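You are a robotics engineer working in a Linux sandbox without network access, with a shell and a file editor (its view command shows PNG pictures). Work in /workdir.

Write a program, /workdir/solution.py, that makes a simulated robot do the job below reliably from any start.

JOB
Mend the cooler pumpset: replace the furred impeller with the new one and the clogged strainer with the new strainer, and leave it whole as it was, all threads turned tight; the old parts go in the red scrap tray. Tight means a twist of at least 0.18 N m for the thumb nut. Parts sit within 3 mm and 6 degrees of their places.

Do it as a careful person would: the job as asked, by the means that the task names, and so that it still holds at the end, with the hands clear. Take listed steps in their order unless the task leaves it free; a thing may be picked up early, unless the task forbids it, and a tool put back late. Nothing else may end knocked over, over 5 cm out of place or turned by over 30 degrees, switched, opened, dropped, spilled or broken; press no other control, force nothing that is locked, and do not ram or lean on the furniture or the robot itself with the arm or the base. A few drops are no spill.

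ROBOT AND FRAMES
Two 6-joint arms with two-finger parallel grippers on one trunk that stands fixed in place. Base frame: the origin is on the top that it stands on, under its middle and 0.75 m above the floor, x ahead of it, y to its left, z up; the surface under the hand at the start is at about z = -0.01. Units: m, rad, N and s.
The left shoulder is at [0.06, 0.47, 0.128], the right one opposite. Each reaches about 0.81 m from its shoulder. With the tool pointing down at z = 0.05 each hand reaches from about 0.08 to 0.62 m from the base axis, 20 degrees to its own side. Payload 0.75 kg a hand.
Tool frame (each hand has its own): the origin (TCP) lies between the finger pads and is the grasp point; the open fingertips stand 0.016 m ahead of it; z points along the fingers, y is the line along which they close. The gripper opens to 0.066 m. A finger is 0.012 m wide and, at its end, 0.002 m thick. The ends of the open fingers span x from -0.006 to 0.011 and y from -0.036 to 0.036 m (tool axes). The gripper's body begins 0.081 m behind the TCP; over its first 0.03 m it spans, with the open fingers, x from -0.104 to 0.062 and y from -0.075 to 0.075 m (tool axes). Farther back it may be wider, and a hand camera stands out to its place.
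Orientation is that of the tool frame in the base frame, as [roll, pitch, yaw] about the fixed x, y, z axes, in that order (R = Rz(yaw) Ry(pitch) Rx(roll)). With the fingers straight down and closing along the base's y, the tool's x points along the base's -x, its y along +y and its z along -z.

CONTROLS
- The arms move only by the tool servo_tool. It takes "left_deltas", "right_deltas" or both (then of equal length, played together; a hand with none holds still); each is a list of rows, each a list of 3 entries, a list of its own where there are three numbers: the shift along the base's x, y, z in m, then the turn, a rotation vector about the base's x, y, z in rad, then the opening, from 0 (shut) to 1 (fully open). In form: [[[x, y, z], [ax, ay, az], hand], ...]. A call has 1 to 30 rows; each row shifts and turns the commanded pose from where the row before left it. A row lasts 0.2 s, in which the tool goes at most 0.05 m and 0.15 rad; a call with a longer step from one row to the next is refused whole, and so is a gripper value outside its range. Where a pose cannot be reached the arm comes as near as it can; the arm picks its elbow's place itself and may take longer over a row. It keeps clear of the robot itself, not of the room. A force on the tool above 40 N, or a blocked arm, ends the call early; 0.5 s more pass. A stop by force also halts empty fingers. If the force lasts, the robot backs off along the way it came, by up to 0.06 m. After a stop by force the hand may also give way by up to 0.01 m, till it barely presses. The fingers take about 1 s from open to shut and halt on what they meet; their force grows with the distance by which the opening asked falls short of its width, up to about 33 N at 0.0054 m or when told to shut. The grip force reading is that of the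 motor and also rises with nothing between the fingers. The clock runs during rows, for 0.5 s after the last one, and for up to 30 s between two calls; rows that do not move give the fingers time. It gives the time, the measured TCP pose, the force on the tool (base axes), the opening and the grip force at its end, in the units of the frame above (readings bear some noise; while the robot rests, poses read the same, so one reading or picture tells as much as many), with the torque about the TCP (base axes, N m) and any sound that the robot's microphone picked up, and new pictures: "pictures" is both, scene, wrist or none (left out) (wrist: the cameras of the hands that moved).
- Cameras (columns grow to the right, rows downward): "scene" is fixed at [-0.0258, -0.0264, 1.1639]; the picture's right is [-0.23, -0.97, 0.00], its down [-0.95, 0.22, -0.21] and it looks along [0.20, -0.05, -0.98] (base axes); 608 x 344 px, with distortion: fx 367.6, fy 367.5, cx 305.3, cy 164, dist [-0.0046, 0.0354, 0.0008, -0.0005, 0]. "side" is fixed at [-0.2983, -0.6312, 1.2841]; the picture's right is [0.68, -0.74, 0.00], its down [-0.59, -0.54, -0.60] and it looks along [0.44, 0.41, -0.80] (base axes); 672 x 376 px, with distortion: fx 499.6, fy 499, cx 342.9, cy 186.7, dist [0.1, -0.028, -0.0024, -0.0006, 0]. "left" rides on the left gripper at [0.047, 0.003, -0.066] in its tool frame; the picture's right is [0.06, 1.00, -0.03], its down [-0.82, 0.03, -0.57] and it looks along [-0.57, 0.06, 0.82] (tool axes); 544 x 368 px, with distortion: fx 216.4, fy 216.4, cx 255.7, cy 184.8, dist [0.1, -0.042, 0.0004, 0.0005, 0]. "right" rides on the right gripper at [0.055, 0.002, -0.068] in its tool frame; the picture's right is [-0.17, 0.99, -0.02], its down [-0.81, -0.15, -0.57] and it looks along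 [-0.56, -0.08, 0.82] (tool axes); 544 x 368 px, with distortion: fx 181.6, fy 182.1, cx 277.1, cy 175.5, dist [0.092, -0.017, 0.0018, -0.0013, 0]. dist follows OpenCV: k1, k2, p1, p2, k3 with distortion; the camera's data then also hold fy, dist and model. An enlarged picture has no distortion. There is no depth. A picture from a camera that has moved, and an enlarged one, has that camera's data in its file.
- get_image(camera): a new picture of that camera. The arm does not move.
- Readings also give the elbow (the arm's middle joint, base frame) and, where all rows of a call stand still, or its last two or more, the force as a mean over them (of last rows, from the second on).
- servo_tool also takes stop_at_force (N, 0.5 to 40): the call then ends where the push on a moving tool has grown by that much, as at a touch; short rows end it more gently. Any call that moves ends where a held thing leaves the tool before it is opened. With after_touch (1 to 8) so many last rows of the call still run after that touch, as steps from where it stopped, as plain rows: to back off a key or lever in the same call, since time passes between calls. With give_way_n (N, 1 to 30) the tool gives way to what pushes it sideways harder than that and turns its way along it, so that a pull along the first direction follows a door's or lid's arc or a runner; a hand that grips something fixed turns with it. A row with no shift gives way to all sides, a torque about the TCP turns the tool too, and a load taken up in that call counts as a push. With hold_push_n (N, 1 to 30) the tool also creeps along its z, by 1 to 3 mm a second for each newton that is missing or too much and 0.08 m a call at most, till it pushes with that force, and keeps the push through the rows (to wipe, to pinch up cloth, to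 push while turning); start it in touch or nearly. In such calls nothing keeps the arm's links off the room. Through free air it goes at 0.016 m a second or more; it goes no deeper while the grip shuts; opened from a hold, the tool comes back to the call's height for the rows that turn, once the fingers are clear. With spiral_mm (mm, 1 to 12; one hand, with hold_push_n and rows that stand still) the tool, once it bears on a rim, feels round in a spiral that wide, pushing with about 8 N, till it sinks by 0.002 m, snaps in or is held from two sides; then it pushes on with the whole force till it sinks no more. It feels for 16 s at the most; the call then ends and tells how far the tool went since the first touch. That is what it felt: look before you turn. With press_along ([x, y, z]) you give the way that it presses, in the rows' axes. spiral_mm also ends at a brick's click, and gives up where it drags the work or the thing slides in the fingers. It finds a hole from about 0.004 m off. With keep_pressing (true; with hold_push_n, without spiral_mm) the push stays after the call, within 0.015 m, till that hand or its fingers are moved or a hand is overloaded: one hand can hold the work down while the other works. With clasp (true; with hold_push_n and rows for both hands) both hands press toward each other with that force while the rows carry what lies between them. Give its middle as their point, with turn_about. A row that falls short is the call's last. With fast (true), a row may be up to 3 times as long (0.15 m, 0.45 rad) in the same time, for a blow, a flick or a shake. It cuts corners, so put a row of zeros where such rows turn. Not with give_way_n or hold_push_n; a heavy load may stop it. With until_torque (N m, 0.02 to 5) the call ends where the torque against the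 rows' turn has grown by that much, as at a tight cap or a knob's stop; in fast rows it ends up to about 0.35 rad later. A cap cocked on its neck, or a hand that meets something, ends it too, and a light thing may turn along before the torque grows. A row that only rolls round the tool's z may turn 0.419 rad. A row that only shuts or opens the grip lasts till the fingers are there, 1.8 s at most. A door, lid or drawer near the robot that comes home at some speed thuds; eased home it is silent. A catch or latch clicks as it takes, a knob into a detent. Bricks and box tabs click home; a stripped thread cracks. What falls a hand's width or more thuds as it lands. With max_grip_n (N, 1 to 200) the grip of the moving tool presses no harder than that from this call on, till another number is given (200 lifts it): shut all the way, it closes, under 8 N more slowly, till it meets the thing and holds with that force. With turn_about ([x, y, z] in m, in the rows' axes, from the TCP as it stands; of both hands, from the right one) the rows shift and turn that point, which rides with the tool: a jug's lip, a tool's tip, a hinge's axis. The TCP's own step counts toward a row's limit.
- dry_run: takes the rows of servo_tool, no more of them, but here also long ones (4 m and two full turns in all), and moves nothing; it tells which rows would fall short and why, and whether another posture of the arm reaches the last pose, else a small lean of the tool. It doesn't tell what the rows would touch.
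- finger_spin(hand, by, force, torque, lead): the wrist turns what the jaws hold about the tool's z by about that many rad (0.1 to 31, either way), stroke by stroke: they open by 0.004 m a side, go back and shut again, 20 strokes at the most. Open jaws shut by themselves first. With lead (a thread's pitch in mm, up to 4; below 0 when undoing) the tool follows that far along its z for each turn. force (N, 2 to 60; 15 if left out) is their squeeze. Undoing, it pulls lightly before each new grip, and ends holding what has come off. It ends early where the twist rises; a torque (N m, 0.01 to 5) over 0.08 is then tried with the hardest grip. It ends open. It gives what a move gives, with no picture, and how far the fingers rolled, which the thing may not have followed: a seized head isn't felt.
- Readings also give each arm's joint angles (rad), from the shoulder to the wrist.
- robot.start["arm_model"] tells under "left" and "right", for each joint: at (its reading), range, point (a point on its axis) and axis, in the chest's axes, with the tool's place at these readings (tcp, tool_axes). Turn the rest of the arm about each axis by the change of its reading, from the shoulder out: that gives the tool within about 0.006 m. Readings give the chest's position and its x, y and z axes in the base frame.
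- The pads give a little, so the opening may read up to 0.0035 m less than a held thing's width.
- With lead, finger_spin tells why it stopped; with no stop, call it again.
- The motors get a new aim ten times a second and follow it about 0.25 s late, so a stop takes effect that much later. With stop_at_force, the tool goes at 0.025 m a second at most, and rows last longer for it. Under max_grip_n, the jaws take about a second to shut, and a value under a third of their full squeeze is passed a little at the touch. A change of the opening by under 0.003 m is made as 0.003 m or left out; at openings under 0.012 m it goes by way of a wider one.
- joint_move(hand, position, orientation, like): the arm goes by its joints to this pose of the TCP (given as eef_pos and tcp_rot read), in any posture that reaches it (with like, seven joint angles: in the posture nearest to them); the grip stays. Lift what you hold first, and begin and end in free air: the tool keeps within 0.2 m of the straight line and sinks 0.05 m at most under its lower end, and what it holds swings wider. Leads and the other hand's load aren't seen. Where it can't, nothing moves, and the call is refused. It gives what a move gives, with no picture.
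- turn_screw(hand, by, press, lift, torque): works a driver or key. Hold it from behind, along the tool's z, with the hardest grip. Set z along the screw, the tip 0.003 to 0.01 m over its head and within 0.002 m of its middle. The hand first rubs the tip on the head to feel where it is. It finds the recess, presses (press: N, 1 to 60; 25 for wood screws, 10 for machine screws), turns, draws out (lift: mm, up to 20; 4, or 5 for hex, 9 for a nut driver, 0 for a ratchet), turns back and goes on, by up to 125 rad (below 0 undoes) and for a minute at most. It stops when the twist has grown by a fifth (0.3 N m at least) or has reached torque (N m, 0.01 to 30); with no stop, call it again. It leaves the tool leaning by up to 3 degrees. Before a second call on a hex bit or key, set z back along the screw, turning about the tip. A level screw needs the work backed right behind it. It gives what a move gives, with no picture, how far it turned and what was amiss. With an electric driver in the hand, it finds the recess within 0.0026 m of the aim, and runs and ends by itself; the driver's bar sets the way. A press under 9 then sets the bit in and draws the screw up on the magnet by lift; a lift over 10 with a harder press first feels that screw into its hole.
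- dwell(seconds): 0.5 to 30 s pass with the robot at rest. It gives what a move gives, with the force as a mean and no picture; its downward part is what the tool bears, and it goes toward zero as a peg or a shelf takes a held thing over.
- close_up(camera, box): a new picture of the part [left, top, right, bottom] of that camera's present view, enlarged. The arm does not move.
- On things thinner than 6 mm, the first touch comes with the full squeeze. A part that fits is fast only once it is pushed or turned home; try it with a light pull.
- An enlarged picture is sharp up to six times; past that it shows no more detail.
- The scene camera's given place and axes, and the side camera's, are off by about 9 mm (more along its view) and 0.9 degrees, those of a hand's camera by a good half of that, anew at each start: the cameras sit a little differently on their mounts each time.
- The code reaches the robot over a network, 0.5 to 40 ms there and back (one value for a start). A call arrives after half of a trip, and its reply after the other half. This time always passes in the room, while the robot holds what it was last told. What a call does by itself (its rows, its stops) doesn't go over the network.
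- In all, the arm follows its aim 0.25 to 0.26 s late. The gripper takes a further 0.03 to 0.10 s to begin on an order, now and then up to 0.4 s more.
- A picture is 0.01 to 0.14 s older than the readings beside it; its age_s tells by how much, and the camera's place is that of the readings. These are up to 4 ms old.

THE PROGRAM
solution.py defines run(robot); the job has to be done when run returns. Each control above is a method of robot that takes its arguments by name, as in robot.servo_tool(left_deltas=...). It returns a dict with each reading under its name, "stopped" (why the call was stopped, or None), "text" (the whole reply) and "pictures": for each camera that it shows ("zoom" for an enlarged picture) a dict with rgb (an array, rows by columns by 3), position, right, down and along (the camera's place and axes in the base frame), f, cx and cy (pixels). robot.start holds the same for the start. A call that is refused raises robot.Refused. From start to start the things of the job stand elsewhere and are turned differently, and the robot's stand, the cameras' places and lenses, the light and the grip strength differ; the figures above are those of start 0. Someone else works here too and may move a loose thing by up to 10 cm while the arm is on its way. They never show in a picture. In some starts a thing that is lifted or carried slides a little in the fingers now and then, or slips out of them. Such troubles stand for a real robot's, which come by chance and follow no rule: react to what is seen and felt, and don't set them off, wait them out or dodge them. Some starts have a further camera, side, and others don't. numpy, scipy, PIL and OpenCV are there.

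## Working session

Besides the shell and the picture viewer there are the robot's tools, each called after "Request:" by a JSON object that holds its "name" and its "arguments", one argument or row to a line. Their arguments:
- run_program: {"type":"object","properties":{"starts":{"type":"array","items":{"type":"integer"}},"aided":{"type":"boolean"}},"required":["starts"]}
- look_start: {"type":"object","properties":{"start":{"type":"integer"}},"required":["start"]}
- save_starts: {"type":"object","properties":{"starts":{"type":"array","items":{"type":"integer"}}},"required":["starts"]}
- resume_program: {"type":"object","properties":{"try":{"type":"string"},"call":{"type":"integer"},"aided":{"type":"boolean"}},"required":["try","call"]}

Start 0 reads:
t: 0.0
left_eef_pos: [0.2639, 0.1213, 0.308]
left_tcp_rot: [3.132, -0.005, 3.142]
left_force: [0.5, 0.7, -0.6]
left_moment: [0.0, 0.03, -0.01]
left_gripper_width: 0.066
left_grasp_force: 0.0
left_joint angles: [1.042, 0.218, 0.0, 1.014, 0.0, 1.92, 1.04]
left_elbow: [0.1219, 0.3639, 0.4081]
right_eef_pos: [0.3965, -0.4694, 0.3033]
right_tcp_rot: [-3.138, -0.009, 3.141]
right_force: [0.3, 0.3, -0.2]
right_moment: [-0.02, 0.0, -0.01]
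right_gripper_width: 0.066
right_grasp_force: 0.1
right_joint angles: [0.003, -0.04, 0.0, 1.365, -0.003, 1.826, 0.002]
right_elbow: [0.1081, -0.4701, 0.4301]
chest position: [-0.0001, -0.0001, 0.1281]
chest axes: [[1.0, 0.0, 0.0], [0.0, 1.0, 0.0], [0.0, 0.0, 1.0]]
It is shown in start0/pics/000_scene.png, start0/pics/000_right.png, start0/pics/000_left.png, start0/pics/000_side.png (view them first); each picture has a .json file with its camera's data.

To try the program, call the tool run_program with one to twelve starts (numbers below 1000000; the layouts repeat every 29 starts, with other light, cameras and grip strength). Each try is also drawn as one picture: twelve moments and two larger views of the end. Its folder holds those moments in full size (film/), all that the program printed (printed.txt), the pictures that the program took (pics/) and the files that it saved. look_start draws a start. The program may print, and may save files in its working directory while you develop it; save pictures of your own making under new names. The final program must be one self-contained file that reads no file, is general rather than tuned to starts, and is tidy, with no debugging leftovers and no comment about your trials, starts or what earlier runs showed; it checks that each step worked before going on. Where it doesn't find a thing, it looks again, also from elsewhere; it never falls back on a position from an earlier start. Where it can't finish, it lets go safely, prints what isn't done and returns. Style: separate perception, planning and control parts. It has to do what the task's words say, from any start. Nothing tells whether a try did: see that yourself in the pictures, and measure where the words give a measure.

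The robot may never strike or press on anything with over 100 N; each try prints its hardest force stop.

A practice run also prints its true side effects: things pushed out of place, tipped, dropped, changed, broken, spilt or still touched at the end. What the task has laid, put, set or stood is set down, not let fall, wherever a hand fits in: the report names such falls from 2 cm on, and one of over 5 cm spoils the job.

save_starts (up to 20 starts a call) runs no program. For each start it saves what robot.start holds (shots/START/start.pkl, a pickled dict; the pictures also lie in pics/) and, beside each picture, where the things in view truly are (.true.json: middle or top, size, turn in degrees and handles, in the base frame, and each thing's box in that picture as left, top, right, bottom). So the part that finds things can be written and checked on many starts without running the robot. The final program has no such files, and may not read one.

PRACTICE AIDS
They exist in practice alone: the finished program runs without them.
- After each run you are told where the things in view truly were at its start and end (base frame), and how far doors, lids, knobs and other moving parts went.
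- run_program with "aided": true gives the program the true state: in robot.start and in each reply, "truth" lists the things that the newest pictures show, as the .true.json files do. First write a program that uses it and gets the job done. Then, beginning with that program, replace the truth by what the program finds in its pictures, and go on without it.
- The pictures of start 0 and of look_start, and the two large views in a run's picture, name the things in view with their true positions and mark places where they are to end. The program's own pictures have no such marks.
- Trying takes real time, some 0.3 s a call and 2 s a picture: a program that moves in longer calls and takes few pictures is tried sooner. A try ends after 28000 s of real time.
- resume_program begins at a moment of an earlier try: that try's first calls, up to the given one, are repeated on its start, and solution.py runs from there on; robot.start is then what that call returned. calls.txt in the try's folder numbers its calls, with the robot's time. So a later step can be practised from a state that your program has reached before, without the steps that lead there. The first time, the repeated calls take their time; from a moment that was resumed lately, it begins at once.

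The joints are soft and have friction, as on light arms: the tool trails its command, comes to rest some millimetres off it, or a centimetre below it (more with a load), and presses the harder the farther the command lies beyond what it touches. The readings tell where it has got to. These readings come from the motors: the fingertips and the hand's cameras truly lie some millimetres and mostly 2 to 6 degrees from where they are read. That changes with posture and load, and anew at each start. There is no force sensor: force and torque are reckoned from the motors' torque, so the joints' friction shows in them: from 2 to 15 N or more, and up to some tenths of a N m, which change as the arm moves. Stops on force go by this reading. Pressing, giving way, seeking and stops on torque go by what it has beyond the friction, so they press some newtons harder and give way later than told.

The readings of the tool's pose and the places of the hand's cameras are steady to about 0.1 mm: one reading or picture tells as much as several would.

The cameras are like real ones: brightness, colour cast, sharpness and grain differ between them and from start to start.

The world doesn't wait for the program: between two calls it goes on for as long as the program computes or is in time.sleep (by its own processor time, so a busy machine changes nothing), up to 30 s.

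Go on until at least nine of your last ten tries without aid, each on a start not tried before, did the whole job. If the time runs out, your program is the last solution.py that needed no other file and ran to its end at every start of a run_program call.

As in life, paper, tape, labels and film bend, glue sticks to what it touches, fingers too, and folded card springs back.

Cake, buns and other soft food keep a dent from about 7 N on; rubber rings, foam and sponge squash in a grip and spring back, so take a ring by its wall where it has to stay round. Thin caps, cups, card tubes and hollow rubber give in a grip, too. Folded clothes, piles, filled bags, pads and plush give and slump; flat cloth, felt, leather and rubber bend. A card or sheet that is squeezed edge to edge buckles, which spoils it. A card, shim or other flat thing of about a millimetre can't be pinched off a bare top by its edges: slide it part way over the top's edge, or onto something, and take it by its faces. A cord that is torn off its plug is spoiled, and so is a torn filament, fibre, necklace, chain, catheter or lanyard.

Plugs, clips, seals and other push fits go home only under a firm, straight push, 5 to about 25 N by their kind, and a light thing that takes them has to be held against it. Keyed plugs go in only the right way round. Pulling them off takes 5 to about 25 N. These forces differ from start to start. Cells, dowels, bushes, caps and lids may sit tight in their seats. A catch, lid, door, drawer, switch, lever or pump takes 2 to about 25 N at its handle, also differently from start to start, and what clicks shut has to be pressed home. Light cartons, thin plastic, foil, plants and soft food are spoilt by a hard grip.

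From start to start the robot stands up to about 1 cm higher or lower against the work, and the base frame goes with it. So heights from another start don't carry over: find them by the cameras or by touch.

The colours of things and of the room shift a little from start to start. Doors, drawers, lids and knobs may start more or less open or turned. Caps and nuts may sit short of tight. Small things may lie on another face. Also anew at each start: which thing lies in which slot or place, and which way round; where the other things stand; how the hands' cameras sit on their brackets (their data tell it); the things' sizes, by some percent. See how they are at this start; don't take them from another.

```bash
cd /workdir; ls -laR . | head -60; cat start0/pics/*.json; nproc; free -g; python3 -c "import cv2, numpy, scipy; print(cv2.__version__, numpy.__version__, scipy.__version__)"
```

```text
.:
total 16
drwxr-xr-x  4 agent agent 4096 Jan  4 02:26 .
drwxr-xr-x 22 root  root  4096 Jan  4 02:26 ..
drwxr-xr-x  2 agent agent 4096 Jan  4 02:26 pics
drwxr-xr-x  3 agent agent 4096 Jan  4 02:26 start0

./pics:
total 8
drwxr-xr-x 2 agent agent 4096 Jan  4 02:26 .
drwxr-xr-x 4 agent agent 4096 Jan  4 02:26 ..

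./start0:
total 12
drwxr-xr-x 3 agent agent 4096 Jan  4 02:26 .
drwxr-xr-x 4 agent agent 4096 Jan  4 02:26 ..
drwxr-xr-x 2 agent agent 4096 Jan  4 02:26 pics

./start0/pics:
total 1288
drwxr-xr-x 2 agent agent   4096 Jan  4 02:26 .
drwxr-xr-x 3 agent agent   4096 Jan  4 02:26 ..
-rw-r--r-- 1 agent agent    272 Jan  1  1970 000_left.json
-rw-r--r-- 1 agent agent 241765 Jan  1  1970 000_left.png
-rw-r--r-- 1 agent agent    277 Jan  1  1970 000_right.json
-rw-r--r-- 1 agent agent 269641 Jan  1  1970 000_right.png
-rw-r--r-- 1 agent agent    280 Jan  1  1970 000_scene.json
-rw-r--r-- 1 agent agent 347284 Jan  1  1970 000_scene.png
-rw-r--r-- 1 agent agent    275 Jan  1  1970 000_side.json
-rw-r--r-- 1 agent agent 427525 Jan  1  1970 000_side.png
{"position": [0.2181, 0.1226, 0.3743], "right": [-0.0565, 0.9975, 0.0438], "down": [0.8216, 0.0215, 0.5697], "along": [0.5673, 0.0682, -0.8207], "f": 216.4, "cx": 255.7, "cy": 184.8, "fy": 216.4, "dist": [0.1, -0.042, 0.0004, 0.0005, 0], "model": "radial", "age_s": 0.044}{"position": [0.3415, -0.4666, 0.3716], "right": [0.1685, 0.9855, 0.0203], "down": [0.8136, -0.1507, 0.5615], "along": [0.5564, -0.0781, -0.8272], "f": 181.6, "cx": 277.1, "cy": 175.5, "fy": 182.1, "dist": [0.092, -0.017, 0.0018, -0.0013, 0], "model": "radial", "age_s": 0.031}{"position": [-0.0258, -0.0264, 1.1639], "right": [-0.2291, -0.9734, 0.0], "down": [-0.9522, 0.2241, -0.2077], "along": [0.2022, -0.0476, -0.9782], "f": 367.6, "cx": 305.3, "cy": 164.0, "fy": 367.5, "dist": [-0.0046, 0.0354, 0.0008, -0.0005, 0], "model": "radial", "age_s": 0.049}{"position": [-0.2983, -0.6312, 1.2841], "right": [0.6774, -0.7356, 0.0], "down": [-0.5874, -0.541, -0.6019], "along": [0.4428, 0.4077, -0.7986], "f": 499.6, "cx": 342.9, "cy": 186.7, "fy": 499.0, "dist": [0.1, -0.028, -0.0024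, -0.0006, 0], "model": "radial", "age_s": 0.028}2
               total        used        free      shared  buff/cache   available
Mem:               3           0           3           0           0           3
Swap:              0           0           0
4.12.0 2.3.5 1.16.1
```

View /workdir/start0/pics/000_scene.png

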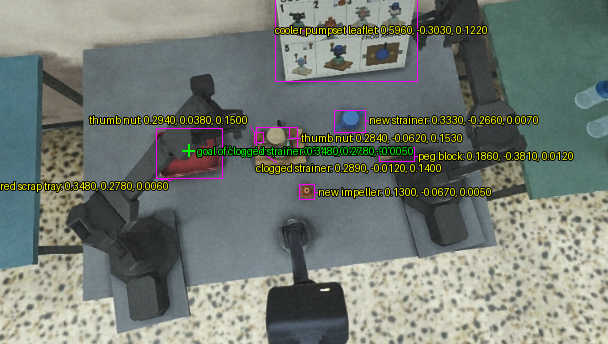

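View /workdir/start0/pics/000_right.png

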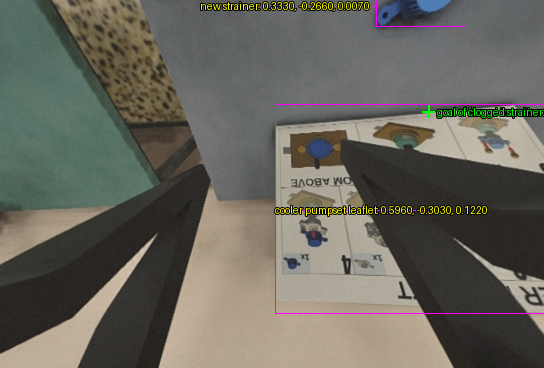

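View /workdir/start0/pics/000_left.png

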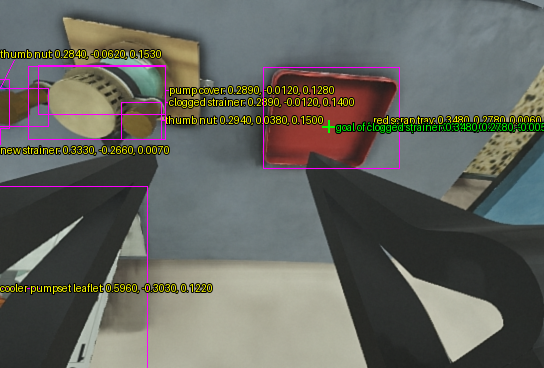

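View /workdir/start0/pics/000_side.png

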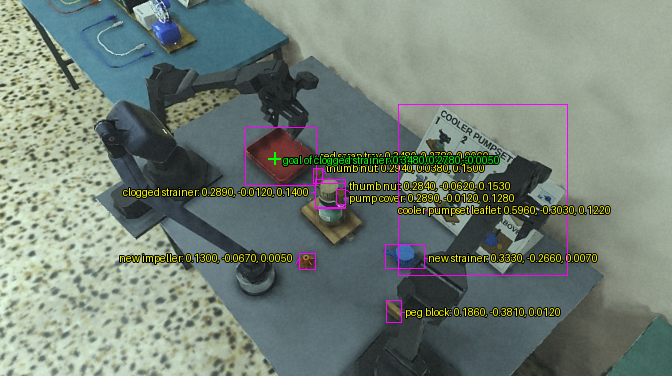

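Request:
{"name": "save_starts", "arguments": {
  "starts": [0,1,2,3,4,5,6,7,8,9,10,11,12,13,14]
}}

```text
shots/0: start.pkl, pics/000_scene.true.json, pics/000_right.true.json, pics/000_left.true.json, pics/000_side.true.json
shots/1: start.pkl, pics/000_scene.true.json, pics/000_right.true.json, pics/000_left.true.json, pics/000_side.true.json
shots/2: start.pkl, pics/000_scene.true.json, pics/000_right.true.json, pics/000_left.true.json, pics/000_side.true.json
shots/3: start.pkl, pics/000_scene.true.json, pics/000_right.true.json, pics/000_left.true.json, pics/000_side.true.json
shots/4: start.pkl, pics/000_scene.true.json, pics/000_right.true.json, pics/000_left.true.json, pics/000_side.true.json
shots/5: start.pkl, pics/000_scene.true.json, pics/000_right.true.json, pics/000_left.true.json, pics/000_side.true.json
shots/6: start.pkl, pics/000_scene.true.json, pics/000_right.true.json, pics/000_left.true.json, pics/000_side.true.json
shots/7: start.pkl, pics/000_scene.true.json, pics/000_right.true.json, pics/000_left.true.json, pics/000_side.true.json
shots/8: start.pkl, pics/000_scene.true.json, pics/000_right.true.json, pics/000_left.true.json, pics/000_side.true.json
shots/9: start.pkl, pics/000_scene.true.json, pics/000_right.true.json, pics/000_left.true.json, pics/000_side.true.json
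shots/10: start.pkl, pics/000_scene.true.json, pics/000_right.true.json, pics/000_left.true.json, pics/000_side.true.json
shots/11: start.pkl, pics/000_scene.true.json, pics/000_right.true.json, pics/000_left.true.json, pics/000_side.true.json
shots/12: start.pkl, pics/000_scene.true.json, pics/000_right.true.json, pics/000_left.true.json, pics/000_side.true.json
shots/13: start.pkl, pics/000_scene.true.json, pics/000_right.true.json, pics/000_left.true.json, pics/000_side.true.json
shots/14: start.pkl, pics/000_scene.true.json, pics/000_right.true.json, pics/000_left.true.json, pics/000_side.true.json
```

```bash
cd /workdir; ls shots/0 shots/0/pics; cat shots/0/pics/*scene.true.json; python3 -c "
import pickle
s=pickle.load(open('shots/0/start.pkl','rb'))
for k,v in s.items():
    if k!='pictures': print(k, v)
print({k:list(v.keys()) for k,v in s['pictures'].items()})
"
```

```text
shots/0:
pics
start.pkl

shots/0/pics:
000_left.json
000_left.png
000_left.true.json
000_right.json
000_right.png
000_right.true.json
000_scene.json
000_scene.png
000_scene.true.json
000_side.json
000_side.png
000_side.true.json
{"time_s": 0.0, "things": [{"name": "new impeller", "centre": [0.13, -0.067, 0.005], "size": [0.047, 0.044, 0.03], "yaw": 19.0, "tilt": 0, "foot_top_z": [-0.01, 0.02], "box": [299, 184, 314, 199]}, {"name": "pump cover", "centre": [0.289, -0.012, 0.128], "size": [0.121, 0.061, 0.017], "yaw": -96.0, "tilt": 0, "foot_top_z": [0.119, 0.137]}, {"name": "new strainer", "centre": [0.333, -0.266, 0.007], "size": [0.121, 0.061, 0.034], "yaw": 109.0, "tilt": 0, "foot_top_z": [-0.01, 0.024], "box": [334, 110, 365, 132]}, {"name": "thumb nut", "centre": [0.294, 0.038, 0.15], "size": [0.025, 0.025, 0.047], "yaw": -96.0, "tilt": 0, "foot_top_z": [0.127, 0.174], "box": [254, 132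, 263, 142]}, {"name": "thumb nut", "centre": [0.284, -0.062, 0.153], "size": [0.025, 0.025, 0.047], "yaw": 13.0, "tilt": 0, "foot_top_z": [0.129, 0.176], "box": [289, 127, 297, 138]}, {"name": "clogged strainer", "centre": [0.289, -0.012, 0.14], "size": [0.121, 0.061, 0.034], "yaw": -96.0, "tilt": 0, "foot_top_z": [0.123, 0.157], "box": [256, 127, 297, 149]}, {"name": "red scrap tray", "top": [0.348, 0.278, -0.005], "size": [0.184, 0.144], "yaw": -93.0}, {"name": "cooler pumpset leaflet", "centre": [0.596, -0.303, 0.122], "size": [0.418, 0.192, 0.264], "yaw": -96.0, "tilt": 0, "foot_top_z": [-0.01, 0.254], "box": [275, -16, 417, 81]}, {"name": "red scrap tray", "centre": [0.348, 0.278, 0.006], "size": [0.195, 0.154, 0.032], "yaw": -93.0, "tilt": 0, "foot_top_z": [-0.01, 0.022], "box": [156, 128, 222, 178]}, {"name": "peg block", "centre": [0.186, -0.381, 0.012], "size": [0.107, 0.043, 0.025], "yaw": -91.0, "tilt": 90, "foot_top_z": [-0.01, 0.033], "box": [379, 147, 414, 161]}]}stopped None
text t: 0.0
left_eef_pos: [0.2639, 0.1213, 0.308]
left_tcp_rot: [3.132, -0.005, 3.142]
left_force: [0.5, 0.7, -0.6]
left_moment: [0.0, 0.03, -0.01]
left_gripper_width: 0.066
left_grasp_force: 0.0
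left_joint angles: [1.042, 0.218, 0.0, 1.014, 0.0, 1.92, 1.04]
left_elbow: [0.1219, 0.3639, 0.4081]
right_eef_pos: [0.3965, -0.4694, 0.3033]
right_tcp_rot: [-3.138, -0.009, 3.141]
right_force: [0.3, 0.3, -0.2]
right_moment: [-0.02, 0.0, -0.01]
right_gripper_width: 0.066
right_grasp_force: 0.1
right_joint angles: [0.003, -0.04, 0.0, 1.365, -0.003, 1.826, 0.002]
right_elbow: [0.1081, -0.4701, 0.4301]
chest position: [-0.0001, -0.0001, 0.1281]
chest axes: [[1.0, 0.0, 0.0], [0.0, 1.0, 0.0], [0.0, 0.0, 1.0]]
t 0.0
left_eef_pos [0.2639, 0.1213, 0.308]
left_tcp_rot [3.132, -0.005, 3.142]
left_force [0.5, 0.7, -0.6]
left_moment [0.0, 0.03, -0.01]
left_gripper_width 0.066
left_grasp_force 0.0
left_joint angles [1.042, 0.218, 0.0, 1.014, 0.0, 1.92, 1.04]
left_elbow [0.1219, 0.3639, 0.4081]
right_eef_pos [0.3965, -0.4694, 0.3033]
right_tcp_rot [-3.138, -0.009, 3.141]
right_force [0.3, 0.3, -0.2]
right_moment [-0.02, 0.0, -0.01]
right_gripper_width 0.066
right_grasp_force 0.1
right_joint angles [0.003, -0.04, 0.0, 1.365, -0.003, 1.826, 0.002]
right_elbow [0.1081, -0.4701, 0.4301]
chest position [-0.0001, -0.0001, 0.1281]
chest axes [[1.0, 0.0, 0.0], [0.0, 1.0, 0.0], [0.0, 0.0, 1.0]]
arm_model {'left': {'at': [1.04161, 0.21834, 0.00017, 1.01386, 0.00017, 1.92039, 1.04022], 'range': [[-3.05433, 3.05433], [-1.81514, 1.22173], [0.0, 0.0], [0.03491, 3.10669], [-3.05433, 3.05433], [-1.8326, 2.19911], [-3.05433, 3.05433]], 'point': [[0.06, 0.47, -0.048], [0.06, 0.47, 0.0], [0.06, 0.47, 0.0], [0.1222, 0.3637, 0.28], [0.2174, 0.2009, 0.3464], [0.265, 0.1194, 0.3796], [0.2644, 0.1204, 0.2749]], 'axis': [[0.0, 0.0, -1.0], [0.8632, 0.5049, 0.0], [0.0, 0.0, 0.0], [0.8632, 0.5049, 0.0], [-0.4762, 0.8142, -0.332], [0.8632, 0.5048, -0.0002], [0.0058, -0.0095, 0.9999]], 'slides': [False, False, False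, False, False, False, False], 'tcp': [0.2639, 0.1213, 0.1799], 'tool_axes': [[-1.0, 0.0007, 0.005], [0.0007, 1.0, 0.0095], [-0.005, 0.0095, -0.9999]]}, 'right': {'at': [0.00384, -0.03997, 0.0, 1.36555, -0.00314, 1.82614, 0.00192], 'range': [[-3.05433, 3.05433], [-1.81514, 1.22173], [0.0, 0.0], [0.03491, 3.10669], [-3.05433, 3.05433], [-1.8326, 2.19911], [-3.05433, 3.05433]], 'point': [[0.06, -0.47, -0.048], [0.06, -0.47, 0.0], [0.06, -0.47, 0.0], [0.1075, -0.4698, 0.3022], [0.3015, -0.4691, 0.3507], [0.3985, -0.4687, 0.375], [0.3975, -0.4691, 0.2703]], 'axis': [[0.0, 0.0, 1.0], [-0.0038, 1.0, 0.0], [0.0, 0.0, 0.0], [-0.0038, 1.0, 0.0], [0.9701, 0.0036, 0.2428], [-0.003, 1.0, -0.0031], [-0.01, -0.0031, -0.9999]], 'slides': [False, False, False, False, False, False, False], 'tcp': [0.3966, -0.4693, 0.1753], 'tool_axes': [[-1.0, -0.0002, 0.0092], [-0.0002, 1.0, -0.0031], [-0.0092, -0.0031, -1.0]]}}
{'scene': ['position', 'right', 'down', 'along', 'f', 'cx', 'cy', 'fy', 'dist', 'model', 'age_s', 'rgb'], 'right': ['position', 'right', 'down', 'along', 'f', 'cx', 'cy', 'fy', 'dist', 'model', 'age_s', 'rgb'], 'left': ['position', 'right', 'down', 'along', 'f', 'cx', 'cy', 'fy', 'dist', 'model', 'age_s', 'rgb'], 'side': ['position', 'right', 'down', 'along', 'f', 'cx', 'cy', 'fy', 'dist', 'model', 'age_s', 'rgb']}
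```

```bash
cd /workdir; cat > summ.py <<'E'
import json,sys,glob,pickle
for s in sorted(map(int,[p.split('/')[1] for p in glob.glob('shots/*')])):
    seen={}
    for f in glob.glob(f'shots/{s}/pics/*.true.json'):
        for t in json.load(open(f))['things']:
            if 'centre' in t: seen[(t['name'],tuple(t['centre']))]=t
    st=pickle.load(open(f'shots/{s}/start.pkl','rb'))
    print('==',s,list(st['pictures']),st['left_eef_pos'],st['right_eef_pos'], st['pictures']['scene']['position'],{k:(v['rgb'].shape[:2],v['f']) for k,v in st['pictures'].items()})
    for k in sorted(seen):
        t=seen[k];print('   ',t['name'].ljust(24),t['centre'],t['size'],t['yaw'],t['tilt'],t['foot_top_z'])
E
python3 summ.py; python3 -c "
from PIL import Image
W=Image.new('RGB',(3*640,5*380))
for i in range(15):
    W.paste(Image.open(f'shots/{i}/pics/000_scene.png').resize((640,380)),((i%3)*640,(i//3)*380))
W.save('pics/all.png')"
```

```text
== 0 ['scene', 'right', 'left', 'side'] [0.2639, 0.1213, 0.308] [0.3965, -0.4694, 0.3033] [-0.0258 -0.0264  1.1639] {'scene': ((344, 608), 367.6), 'right': ((368, 544), 181.6), 'left': ((368, 544), 216.4), 'side': ((376, 672), 499.6)}
    clogged strainer         [0.289, -0.012, 0.14] [0.121, 0.061, 0.034] -96.0 0 [0.123, 0.157]
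    cooler pumpset leaflet   [0.596, -0.303, 0.122] [0.418, 0.192, 0.264] -96.0 0 [-0.01, 0.254]
    new impeller             [0.13, -0.067, 0.005] [0.047, 0.044, 0.03] 19.0 0 [-0.01, 0.02]
    new strainer             [0.333, -0.266, 0.007] [0.121, 0.061, 0.034] 109.0 0 [-0.01, 0.024]
    peg block                [0.186, -0.381, 0.012] [0.107, 0.043, 0.025] -91.0 90 [-0.01, 0.033]
    pump cover               [0.289, -0.012, 0.128] [0.121, 0.061, 0.017] -96.0 0 [0.119, 0.137]
    red scrap tray           [0.348, 0.278, 0.006] [0.195, 0.154, 0.032] -93.0 0 [-0.01, 0.022]
    thumb nut                [0.284, -0.062, 0.153] [0.025, 0.025, 0.047] 13.0 0 [0.129, 0.176]
    thumb nut                [0.294, 0.038, 0.15] [0.025, 0.025, 0.047] -96.0 0 [0.127, 0.174]
== 1 ['scene', 'right', 'left', 'side'] [0.3005, 0.4704, 0.3336] [0.2729, -0.226, 0.3384] [-0.1284 -0.1435  1.5589] {'scene': ((344, 608), 468.1), 'right': ((368, 544), 179.4), 'left': ((368, 544), 182.0), 'side': ((376, 672), 479.7)}
    clogged strainer         [0.338, -0.091, 0.137] [0.116, 0.058, 0.032] -85.0 0 [0.121, 0.154]
    new impeller             [0.251, -0.337, 0.008] [0.044, 0.042, 0.029] 153.0 0 [-0.006, 0.023]
    new strainer             [0.457, -0.371, 0.01] [0.116, 0.058, 0.032] 160.0 0 [-0.006, 0.027]
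    peg block                [0.303, -0.511, 0.015] [0.102, 0.041, 0.024] -117.0 90 [-0.006, 0.035]
    pump cover               [0.338, -0.091, 0.126] [0.116, 0.058, 0.017] -85.0 0 [0.117, 0.134]
    thumb nut                [0.333, -0.043, 0.147] [0.024, 0.024, 0.044] -85.0 0 [0.125, 0.169]
    thumb nut                [0.342, -0.139, 0.149] [0.024, 0.024, 0.044] -44.0 0 [0.127, 0.171]
== 2 ['scene', 'right', 'left', 'side'] [0.2724, 0.1012, 0.3017] [0.31, -0.1714, 0.3015] [-0.1781 -0.27    1.4219] {'scene': ((344, 608), 441.0), 'right': ((368, 544), 210.4), 'left': ((368, 544), 171.8), 'side': ((376, 672), 494.4)}
    clogged strainer         [0.326, 0.003, 0.136] [0.118, 0.059, 0.033] -86.0 0 [0.119, 0.152]
    cooler pumpset leaflet   [0.593, -0.338, 0.125] [0.425, 0.195, 0.268] -99.0 0 [-0.01, 0.259]
    new impeller             [0.197, -0.135, 0.005] [0.045, 0.042, 0.029] -90.0 0 [-0.01, 0.02]
    new strainer             [0.324, -0.233, 0.007] [0.118, 0.059, 0.033] 114.0 0 [-0.01, 0.023]
    peg block                [0.24, -0.383, 0.003] [0.103, 0.041, 0.024] -123.0 0 [-0.01, 0.015]
    pump cover               [0.326, 0.003, 0.124] [0.118, 0.059, 0.017] -86.0 0 [0.115, 0.132]
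    red scrap tray           [0.333, 0.223, 0.006] [0.202, 0.16, 0.031] -94.0 0 [-0.01, 0.022]
    thumb nut                [0.322, 0.052, 0.147] [0.024, 0.024, 0.045] -28.0 0 [0.124, 0.169]
    thumb nut                [0.329, -0.046, 0.145] [0.024, 0.024, 0.045] -86.0 0 [0.123, 0.168]
== 3 ['scene', 'right', 'left', 'side'] [0.2823, 0.0696, 0.3068] [0.2913, -0.2021, 0.3288] [-0.1072 -0.019   1.1512] {'scene': ((344, 608), 410.2), 'right': ((368, 544), 221.8), 'left': ((368, 544), 175.1), 'side': ((376, 672), 519.9)}
    clogged strainer         [0.227, -0.025, 0.14] [0.12, 0.06, 0.034] -85.0 0 [0.123, 0.157]
    cooler pumpset leaflet   [0.556, -0.135, 0.118] [0.402, 0.184, 0.254] -80.0 0 [-0.009, 0.245]
    new impeller             [0.085, -0.213, 0.006] [0.046, 0.043, 0.03] 70.0 0 [-0.009, 0.021]
    new strainer             [0.287, -0.231, 0.008] [0.12, 0.06, 0.034] -51.0 0 [-0.009, 0.025]
    peg block                [0.269, -0.414, 0.004] [0.106, 0.042, 0.025] -62.0 0 [-0.009, 0.016]
    pump cover               [0.227, -0.025, 0.128] [0.12, 0.06, 0.017] -85.0 0 [0.119, 0.136]
    red scrap tray           [0.268, 0.305, 0.007] [0.196, 0.156, 0.031] -43.0 0 [-0.009, 0.023]
    thumb nut                [0.222, 0.025, 0.15] [0.025, 0.025, 0.046] -85.0 0 [0.127, 0.173]
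    thumb nut                [0.231, -0.075, 0.15] [0.025, 0.025, 0.046] -85.0 0 [0.127, 0.173]
== 4 ['scene', 'right', 'left', 'side'] [0.3003, 0.4703, 0.3253] [0.3151, -0.2767, 0.327] [-0.1606  0.0769  1.1468] {'scene': ((344, 608), 445.4), 'right': ((368, 544), 172.1), 'left': ((368, 544), 248.2), 'side': ((376, 672), 499.6)}
    clogged strainer         [0.289, -0.069, 0.157] [0.131, 0.066, 0.037] -86.0 0 [0.139, 0.176]
    cooler pumpset leaflet   [0.583, -0.198, 0.119] [0.392, 0.18, 0.247] -70.0 0 [-0.004, 0.243]
    new impeller             [0.177, -0.091, 0.012] [0.05, 0.047, 0.032] -132.0 0 [-0.004, 0.028]
    new strainer             [0.1, -0.269, 0.014] [0.131, 0.066, 0.037] -107.0 0 [-0.004, 0.032]
    peg block                [0.324, -0.446, 0.019] [0.115, 0.046, 0.027] -117.0 90 [-0.004, 0.042]
    pump cover               [0.289, -0.069, 0.144] [0.131, 0.066, 0.019] -86.0 0 [0.135, 0.154]
    red scrap tray           [0.37, 0.226, 0.011] [0.193, 0.169, 0.032] -118.0 0 [-0.004, 0.027]
    thumb nut                [0.285, -0.015, 0.17] [0.027, 0.027, 0.05] 90.0 0 [0.145, 0.195]
    thumb nut                [0.293, -0.123, 0.168] [0.027, 0.027, 0.05] -86.0 0 [0.143, 0.193]
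== 5 ['scene', 'right', 'left', 'side'] [0.2681, 0.1115, 0.3224] [0.2635, -0.1228, 0.3228] [ 0.2897 -0.0242  1.2147] {'scene': ((344, 608), 293.7), 'right': ((368, 544), 187.6), 'left': ((368, 544), 195.3), 'side': ((376, 672), 509.6)}
    clogged strainer         [0.333, 0.021, 0.154] [0.131, 0.066, 0.037] -89.0 0 [0.136, 0.172]
    new impeller             [0.132, -0.076, 0.008] [0.05, 0.047, 0.032] 109.0 0 [-0.008, 0.025]
    new strainer             [0.34, -0.209, 0.01] [0.131, 0.066, 0.037] -144.0 0 [-0.008, 0.029]
    peg block                [0.222, -0.35, 0.006] [0.115, 0.046, 0.027] -79.0 0 [-0.008, 0.019]
    pump cover               [0.333, 0.021, 0.141] [0.131, 0.066, 0.019] -89.0 0 [0.131, 0.15]
    red scrap tray           [0.467, 0.234, 0.007] [0.188, 0.154, 0.029] -62.0 0 [-0.008, 0.022]
    thumb nut                [0.333, 0.075, 0.166] [0.027, 0.027, 0.05] -101.0 0 [0.141, 0.191]
    thumb nut                [0.334, -0.034, 0.166] [0.027, 0.027, 0.05] -58.0 0 [0.141, 0.191]
== 6 ['scene', 'right', 'left', 'side'] [0.2769, 0.0885, 0.329] [0.3075, -0.176, 0.3294] [ 0.35   -0.0696  1.1605] {'scene': ((344, 608), 289.1), 'right': ((368, 544), 198.3), 'left': ((368, 544), 185.6), 'side': ((376, 672), 509.6)}
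    clogged strainer         [0.275, -0.035, 0.16] [0.132, 0.066, 0.037] -87.0 0 [0.142, 0.179]
    cooler pumpset leaflet   [0.585, -0.234, 0.129] [0.416, 0.191, 0.262] -82.0 0 [-0.002, 0.26]
    new impeller             [0.236, -0.241, 0.014] [0.051, 0.047, 0.033] 133.0 0 [-0.002, 0.031]
    new strainer             [0.352, -0.273, 0.016] [0.132, 0.066, 0.037] -48.0 0 [-0.002, 0.035]
    peg block                [0.254, -0.371, 0.012] [0.116, 0.046, 0.027] -52.0 0 [-0.002, 0.025]
    pump cover               [0.275, -0.035, 0.147] [0.132, 0.066, 0.019] -87.0 0 [0.138, 0.157]
    red scrap tray           [0.406, 0.256, 0.013] [0.197, 0.148, 0.03] -109.0 0 [-0.002, 0.028]
    thumb nut                [0.272, 0.02, 0.172] [0.027, 0.027, 0.051] -87.0 0 [0.146, 0.197]
    thumb nut                [0.279, -0.089, 0.172] [0.027, 0.027, 0.051] -87.0 0 [0.146, 0.197]
== 7 ['scene', 'right', 'left', 'side'] [0.2816, 0.0735, 0.3101] [0.2559, -0.1375, 0.3108] [ 0.2259 -0.0878  1.1423] {'scene': ((344, 608), 441.0), 'right': ((368, 544), 233.3), 'left': ((368, 544), 190.1), 'side': ((376, 672), 499.6)}
    clogged strainer         [0.329, -0.028, 0.144] [0.124, 0.062, 0.035] -96.0 0 [0.126, 0.161]
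    cooler pumpset leaflet   [0.587, -0.246, 0.122] [0.417, 0.191, 0.264] -98.0 0 [-0.01, 0.254]
    new impeller             [0.337, -0.232, 0.005] [0.048, 0.045, 0.031] -178.0 0 [-0.01, 0.021]
    new strainer             [0.214, -0.142, 0.007] [0.124, 0.062, 0.035] 22.0 0 [-0.01, 0.025]
    peg block                [0.228, -0.449, 0.003] [0.109, 0.044, 0.026] -142.0 0 [-0.01, 0.016]
    pump cover               [0.329, -0.028, 0.131] [0.124, 0.062, 0.018] -96.0 0 [0.122, 0.14]
    red scrap tray           [0.202, 0.235, 0.006] [0.177, 0.153, 0.031] -110.0 0 [-0.01, 0.021]
    thumb nut                [0.324, -0.079, 0.154] [0.026, 0.026, 0.048] -96.0 0 [0.13, 0.178]
    thumb nut                [0.334, 0.024, 0.154] [0.026, 0.026, 0.048] -96.0 0 [0.13, 0.178]
== 8 ['scene', 'right', 'left', 'side'] [0.2928, 0.2003, 0.3244] [0.2825, -0.0669, 0.3025] [-0.0721  0.2336  1.0736] {'scene': ((344, 608), 364.0), 'right': ((368, 544), 230.4), 'left': ((368, 544), 202.4), 'side': ((376, 672), 471.9)}
    clogged strainer         [0.311, 0.053, 0.137] [0.117, 0.059, 0.033] -83.0 0 [0.121, 0.154]
    cooler pumpset leaflet   [0.64, -0.101, 0.136] [0.452, 0.207, 0.286] -80.0 0 [-0.007, 0.279]
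    new impeller             [0.428, -0.045, 0.007] [0.045, 0.042, 0.029] -128.0 0 [-0.007, 0.022]
    new strainer             [0.395, -0.255, 0.009] [0.117, 0.059, 0.033] 138.0 0 [-0.007, 0.026]
    peg block                [0.258, -0.34, 0.013] [0.103, 0.041, 0.024] -94.0 90 [-0.007, 0.034]
    pump cover               [0.311, 0.053, 0.125] [0.117, 0.059, 0.017] -83.0 0 [0.117, 0.134]
    red scrap tray           [0.246, 0.404, 0.007] [0.18, 0.152, 0.028] -88.0 0 [-0.007, 0.021]
    thumb nut                [0.305, 0.101, 0.148] [0.024, 0.024, 0.045] 45.0 0 [0.126, 0.171]
    thumb nut                [0.317, 0.004, 0.148] [0.024, 0.024, 0.045] -55.0 0 [0.125, 0.17]
== 9 ['scene', 'right', 'left', 'side'] [0.3007, 0.4698, 0.3346] [0.2688, -0.2314, 0.3385] [0.2184 0.1188 1.1977] {'scene': ((344, 608), 363.6), 'right': ((368, 544), 215.6), 'left': ((368, 544), 209.0), 'side': ((376, 672), 514.7)}
    clogged strainer         [0.349, -0.064, 0.148] [0.126, 0.063, 0.035] -86.0 0 [0.13, 0.166]
    cooler pumpset leaflet   [0.635, -0.214, 0.133] [0.444, 0.204, 0.281] -82.0 0 [-0.007, 0.273]
    new impeller             [0.291, -0.25, 0.008] [0.048, 0.045, 0.031] 131.0 0 [-0.007, 0.024]
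    new strainer             [0.38, -0.305, 0.01] [0.126, 0.063, 0.035] -91.0 0 [-0.007, 0.028]
    peg block                [0.379, -0.473, 0.015] [0.111, 0.044, 0.026] -132.0 90 [-0.007, 0.037]
    pump cover               [0.349, -0.064, 0.135] [0.126, 0.063, 0.018] -86.0 0 [0.126, 0.145]
    red scrap tray           [0.34, 0.244, 0.008] [0.181, 0.148, 0.031] -119.0 0 [-0.007, 0.023]
    thumb nut                [0.345, -0.012, 0.159] [0.026, 0.026, 0.048] -155.0 0 [0.135, 0.184]
    thumb nut                [0.354, -0.117, 0.159] [0.026, 0.026, 0.048] -86.0 0 [0.134, 0.183]
== 10 ['scene', 'right', 'left', 'side'] [0.3, 0.4701, 0.3257] [0.2843, -0.2114, 0.3223] [ 0.3729 -0.1758  1.2584] {'scene': ((344, 608), 337.4), 'right': ((368, 544), 219.8), 'left': ((368, 544), 194.2), 'side': ((376, 672), 494.6)}
    clogged strainer         [0.305, -0.113, 0.154] [0.129, 0.065, 0.036] -93.0 0 [0.136, 0.172]
    cooler pumpset leaflet   [0.62, -0.376, 0.134] [0.441, 0.202, 0.279] -92.0 0 [-0.006, 0.273]
    new impeller             [0.178, -0.09, 0.01] [0.05, 0.046, 0.032] 68.0 0 [-0.006, 0.026]
    new strainer             [0.345, -0.352, 0.012] [0.129, 0.065, 0.036] -176.0 0 [-0.006, 0.03]
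    peg block                [0.25, -0.449, 0.008] [0.114, 0.045, 0.027] -44.0 0 [-0.006, 0.021]
    pump cover               [0.305, -0.113, 0.141] [0.129, 0.065, 0.019] -93.0 0 [0.132, 0.15]
    red scrap tray           [0.376, 0.182, 0.01] [0.184, 0.173, 0.032] -88.0 0 [-0.006, 0.026]
    thumb nut                [0.302, -0.167, 0.165] [0.027, 0.027, 0.05] 112.0 0 [0.14, 0.19]
    thumb nut                [0.308, -0.059, 0.166] [0.027, 0.027, 0.05] -37.0 0 [0.141, 0.191]
== 11 ['scene', 'right', 'left', 'side'] [0.2769, 0.0887, 0.3224] [0.2611, -0.1274, 0.3226] [-0.0759 -0.1934  1.125 ] {'scene': ((344, 608), 445.4), 'right': ((368, 544), 183.3), 'left': ((368, 544), 199.8), 'side': ((376, 672), 431.1)}
    clogged strainer         [0.207, -0.033, 0.155] [0.128, 0.064, 0.036] -83.0 0 [0.137, 0.172]
    cooler pumpset leaflet   [0.52, -0.207, 0.138] [0.448, 0.205, 0.283] -79.0 0 [-0.004, 0.279]
    new impeller             [0.109, -0.086, 0.012] [0.049, 0.046, 0.032] 152.0 0 [-0.004, 0.028]
    new strainer             [0.274, -0.177, 0.014] [0.128, 0.064, 0.036] -147.0 0 [-0.004, 0.032]
    peg block                [0.249, -0.371, 0.01] [0.113, 0.045, 0.027] -128.0 0 [-0.004, 0.023]
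    pump cover               [0.207, -0.033, 0.142] [0.128, 0.064, 0.018] -83.0 0 [0.133, 0.151]
    red scrap tray           [0.22, 0.21, 0.012] [0.18, 0.167, 0.032] -84.0 0 [-0.004, 0.028]
    thumb nut                [0.2, 0.02, 0.167] [0.027, 0.027, 0.049] -151.0 0 [0.142, 0.192]
    thumb nut                [0.213, -0.086, 0.166] [0.027, 0.027, 0.049] -143.0 0 [0.141, 0.191]
== 12 ['scene', 'right', 'left', 'side'] [0.3002, 0.4696, 0.3293] [0.2696, -0.2307, 0.3333] [-0.2076 -0.2415  1.5593] {'scene': ((344, 608), 463.4), 'right': ((368, 544), 213.7), 'left': ((368, 544), 201.9), 'side': ((376, 672), 393.0)}
    clogged strainer         [0.306, -0.098, 0.163] [0.134, 0.067, 0.038] -84.0 0 [0.144, 0.182]
    new impeller             [0.205, -0.264, 0.013] [0.052, 0.048, 0.033] 68.0 0 [-0.003, 0.03]
    new strainer             [0.44, -0.041, 0.015] [0.134, 0.067, 0.038] 63.0 0 [-0.003, 0.034]
    peg block                [0.268, -0.501, 0.02] [0.118, 0.047, 0.028] -82.0 90 [-0.003, 0.044]
    pump cover               [0.306, -0.098, 0.149] [0.134, 0.067, 0.019] -84.0 0 [0.14, 0.159]
    red scrap tray           [0.161, 0.242, 0.012] [0.178, 0.152, 0.03] -91.0 0 [-0.003, 0.027]
    thumb nut                [0.3, -0.042, 0.176] [0.028, 0.028, 0.052] 85.0 0 [0.15, 0.201]
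    thumb nut                [0.312, -0.154, 0.174] [0.028, 0.028, 0.052] -84.0 0 [0.148, 0.2]
== 13 ['scene', 'right', 'left', 'side'] [0.2792, 0.2185, 0.3283] [0.3002, -0.4701, 0.3255] [ 0.1597 -0.1577  1.1551] {'scene': ((344, 608), 329.0), 'right': ((368, 544), 186.0), 'left': ((368, 544), 224.4), 'side': ((376, 672), 504.6)}
    clogged strainer         [0.178, 0.066, 0.159] [0.132, 0.066, 0.037] -92.0 0 [0.141, 0.178]
    cooler pumpset leaflet   [0.462, -0.237, 0.123] [0.4, 0.184, 0.253] -93.0 0 [-0.003, 0.249]
    new impeller             [0.272, 0.009, 0.013] [0.051, 0.047, 0.033] 11.0 0 [-0.003, 0.029]
    new strainer             [0.267, -0.2, 0.015] [0.132, 0.066, 0.037] 146.0 0 [-0.003, 0.033]
    peg block                [0.058, -0.316, 0.01] [0.116, 0.046, 0.027] -145.0 0 [-0.003, 0.024]
    pump cover               [0.178, 0.066, 0.146] [0.132, 0.066, 0.019] -92.0 0 [0.136, 0.155]
    red scrap tray           [0.325, 0.27, 0.011] [0.199, 0.169, 0.03] -143.0 0 [-0.003, 0.026]
    thumb nut                [0.176, 0.011, 0.171] [0.027, 0.027, 0.051] -7.0 0 [0.146, 0.197]
    thumb nut                [0.179, 0.121, 0.17] [0.027, 0.027, 0.051] -92.0 0 [0.145, 0.195]
== 14 ['scene', 'right', 'left', 'side'] [0.3006, 0.4705, 0.3254] [0.2896, -0.2053, 0.318] [0.0288 0.151  1.2141] {'scene': ((344, 608), 347.1), 'right': ((368, 544), 207.9), 'left': ((368, 544), 175.9), 'side': ((376, 672), 494.6)}
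    clogged strainer         [0.329, -0.075, 0.15] [0.123, 0.062, 0.035] -90.0 0 [0.133, 0.167]
    cooler pumpset leaflet   [0.661, -0.284, 0.13] [0.419, 0.192, 0.265] -89.0 0 [-0.003, 0.262]
    new impeller             [0.243, -0.177, 0.013] [0.047, 0.044, 0.031] 111.0 0 [-0.003, 0.028]
    new strainer             [0.383, -0.244, 0.015] [0.123, 0.062, 0.035] 79.0 0 [-0.003, 0.032]
    peg block                [0.285, -0.493, 0.019] [0.109, 0.043, 0.026] -84.0 90 [-0.003, 0.041]
    pump cover               [0.329, -0.075, 0.137] [0.123, 0.062, 0.018] -90.0 0 [0.129, 0.146]
    red scrap tray           [0.196, 0.243, 0.012] [0.178, 0.169, 0.03] -116.0 0 [-0.003, 0.027]
    thumb nut                [0.329, -0.024, 0.162] [0.026, 0.026, 0.047] 115.0 0 [0.138, 0.185]
    thumb nut                [0.33, -0.126, 0.162] [0.026, 0.026, 0.047] 145.0 0 [0.138, 0.185]
```

View /workdir/pics/all.png

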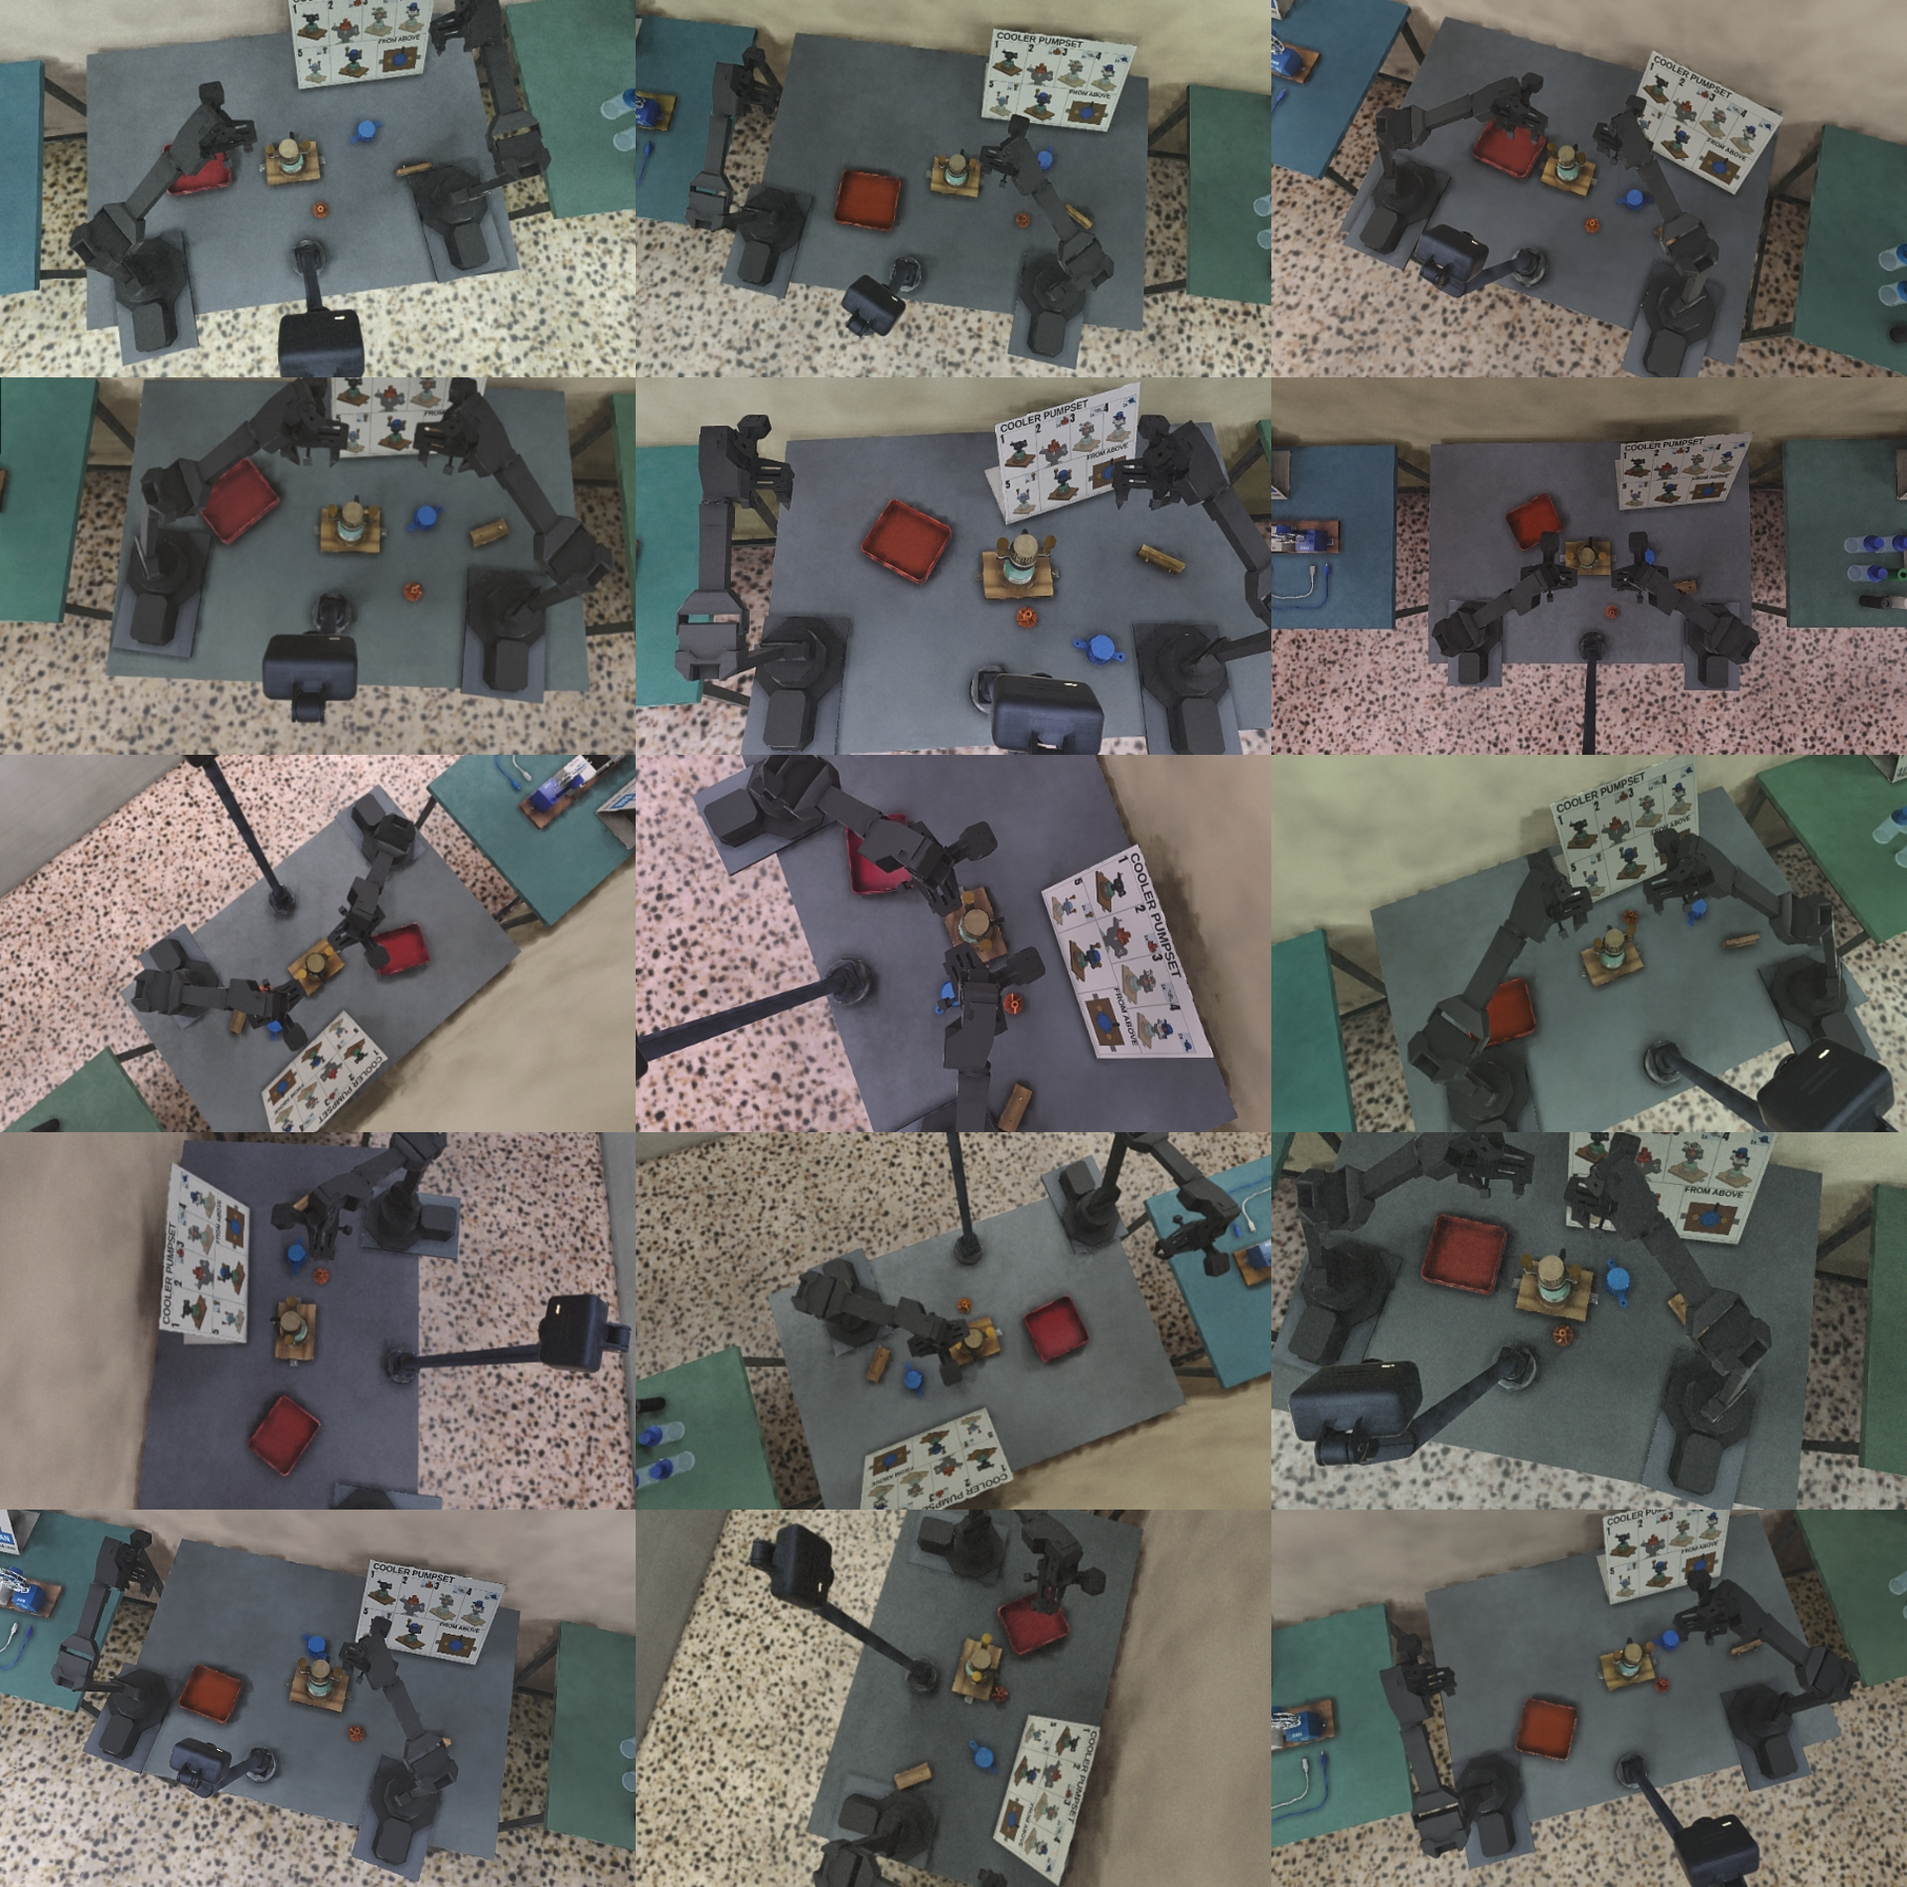

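```bash
cd /workdir; cat > solution.py <<'E'
import numpy as np
from PIL import Image
def proj(c,p):
    d=np.array(p)-np.array(c['position']); z=d@np.array(c['along'])
    return c['cx']+c['f']*(d@np.array(c['right']))/z, c['cy']+c['f']*(d@np.array(c['down']))/z, z
def run(robot):
    s=robot.start
    T={}
    print(s['truth'])
    for t in s['truth']:
        if 'centre' in t: T[t['name']]=t
    for cam in ['side','scene']:
        c=s['pictures'][cam]
        for n,r in [('cooler pumpset leaflet',.25),('pump cover',.12),('new impeller',.05),('new strainer',.08),('peg block',.08)]:
            if n not in T: continue
            u,v,z=proj(c,T[n]['centre']); h=r*c['f']/z
            try:
                o=robot.close_up(camera=cam,box=[int(u-h),int(v-h*.75),int(u+h),int(v+h*.75)])
            except robot.Refused as e:
                print(e); continue
            p=o['pictures']['zoom']
            print(cam,n,{k:v for k,v in p.items() if k!='rgb'},p['rgb'].shape, o.keys())
            Image.fromarray(p['rgb']).save(f"{cam}_{n.replace(' ','_')}.png")
    print(o['text'])
E
```

```text
(no output)
```

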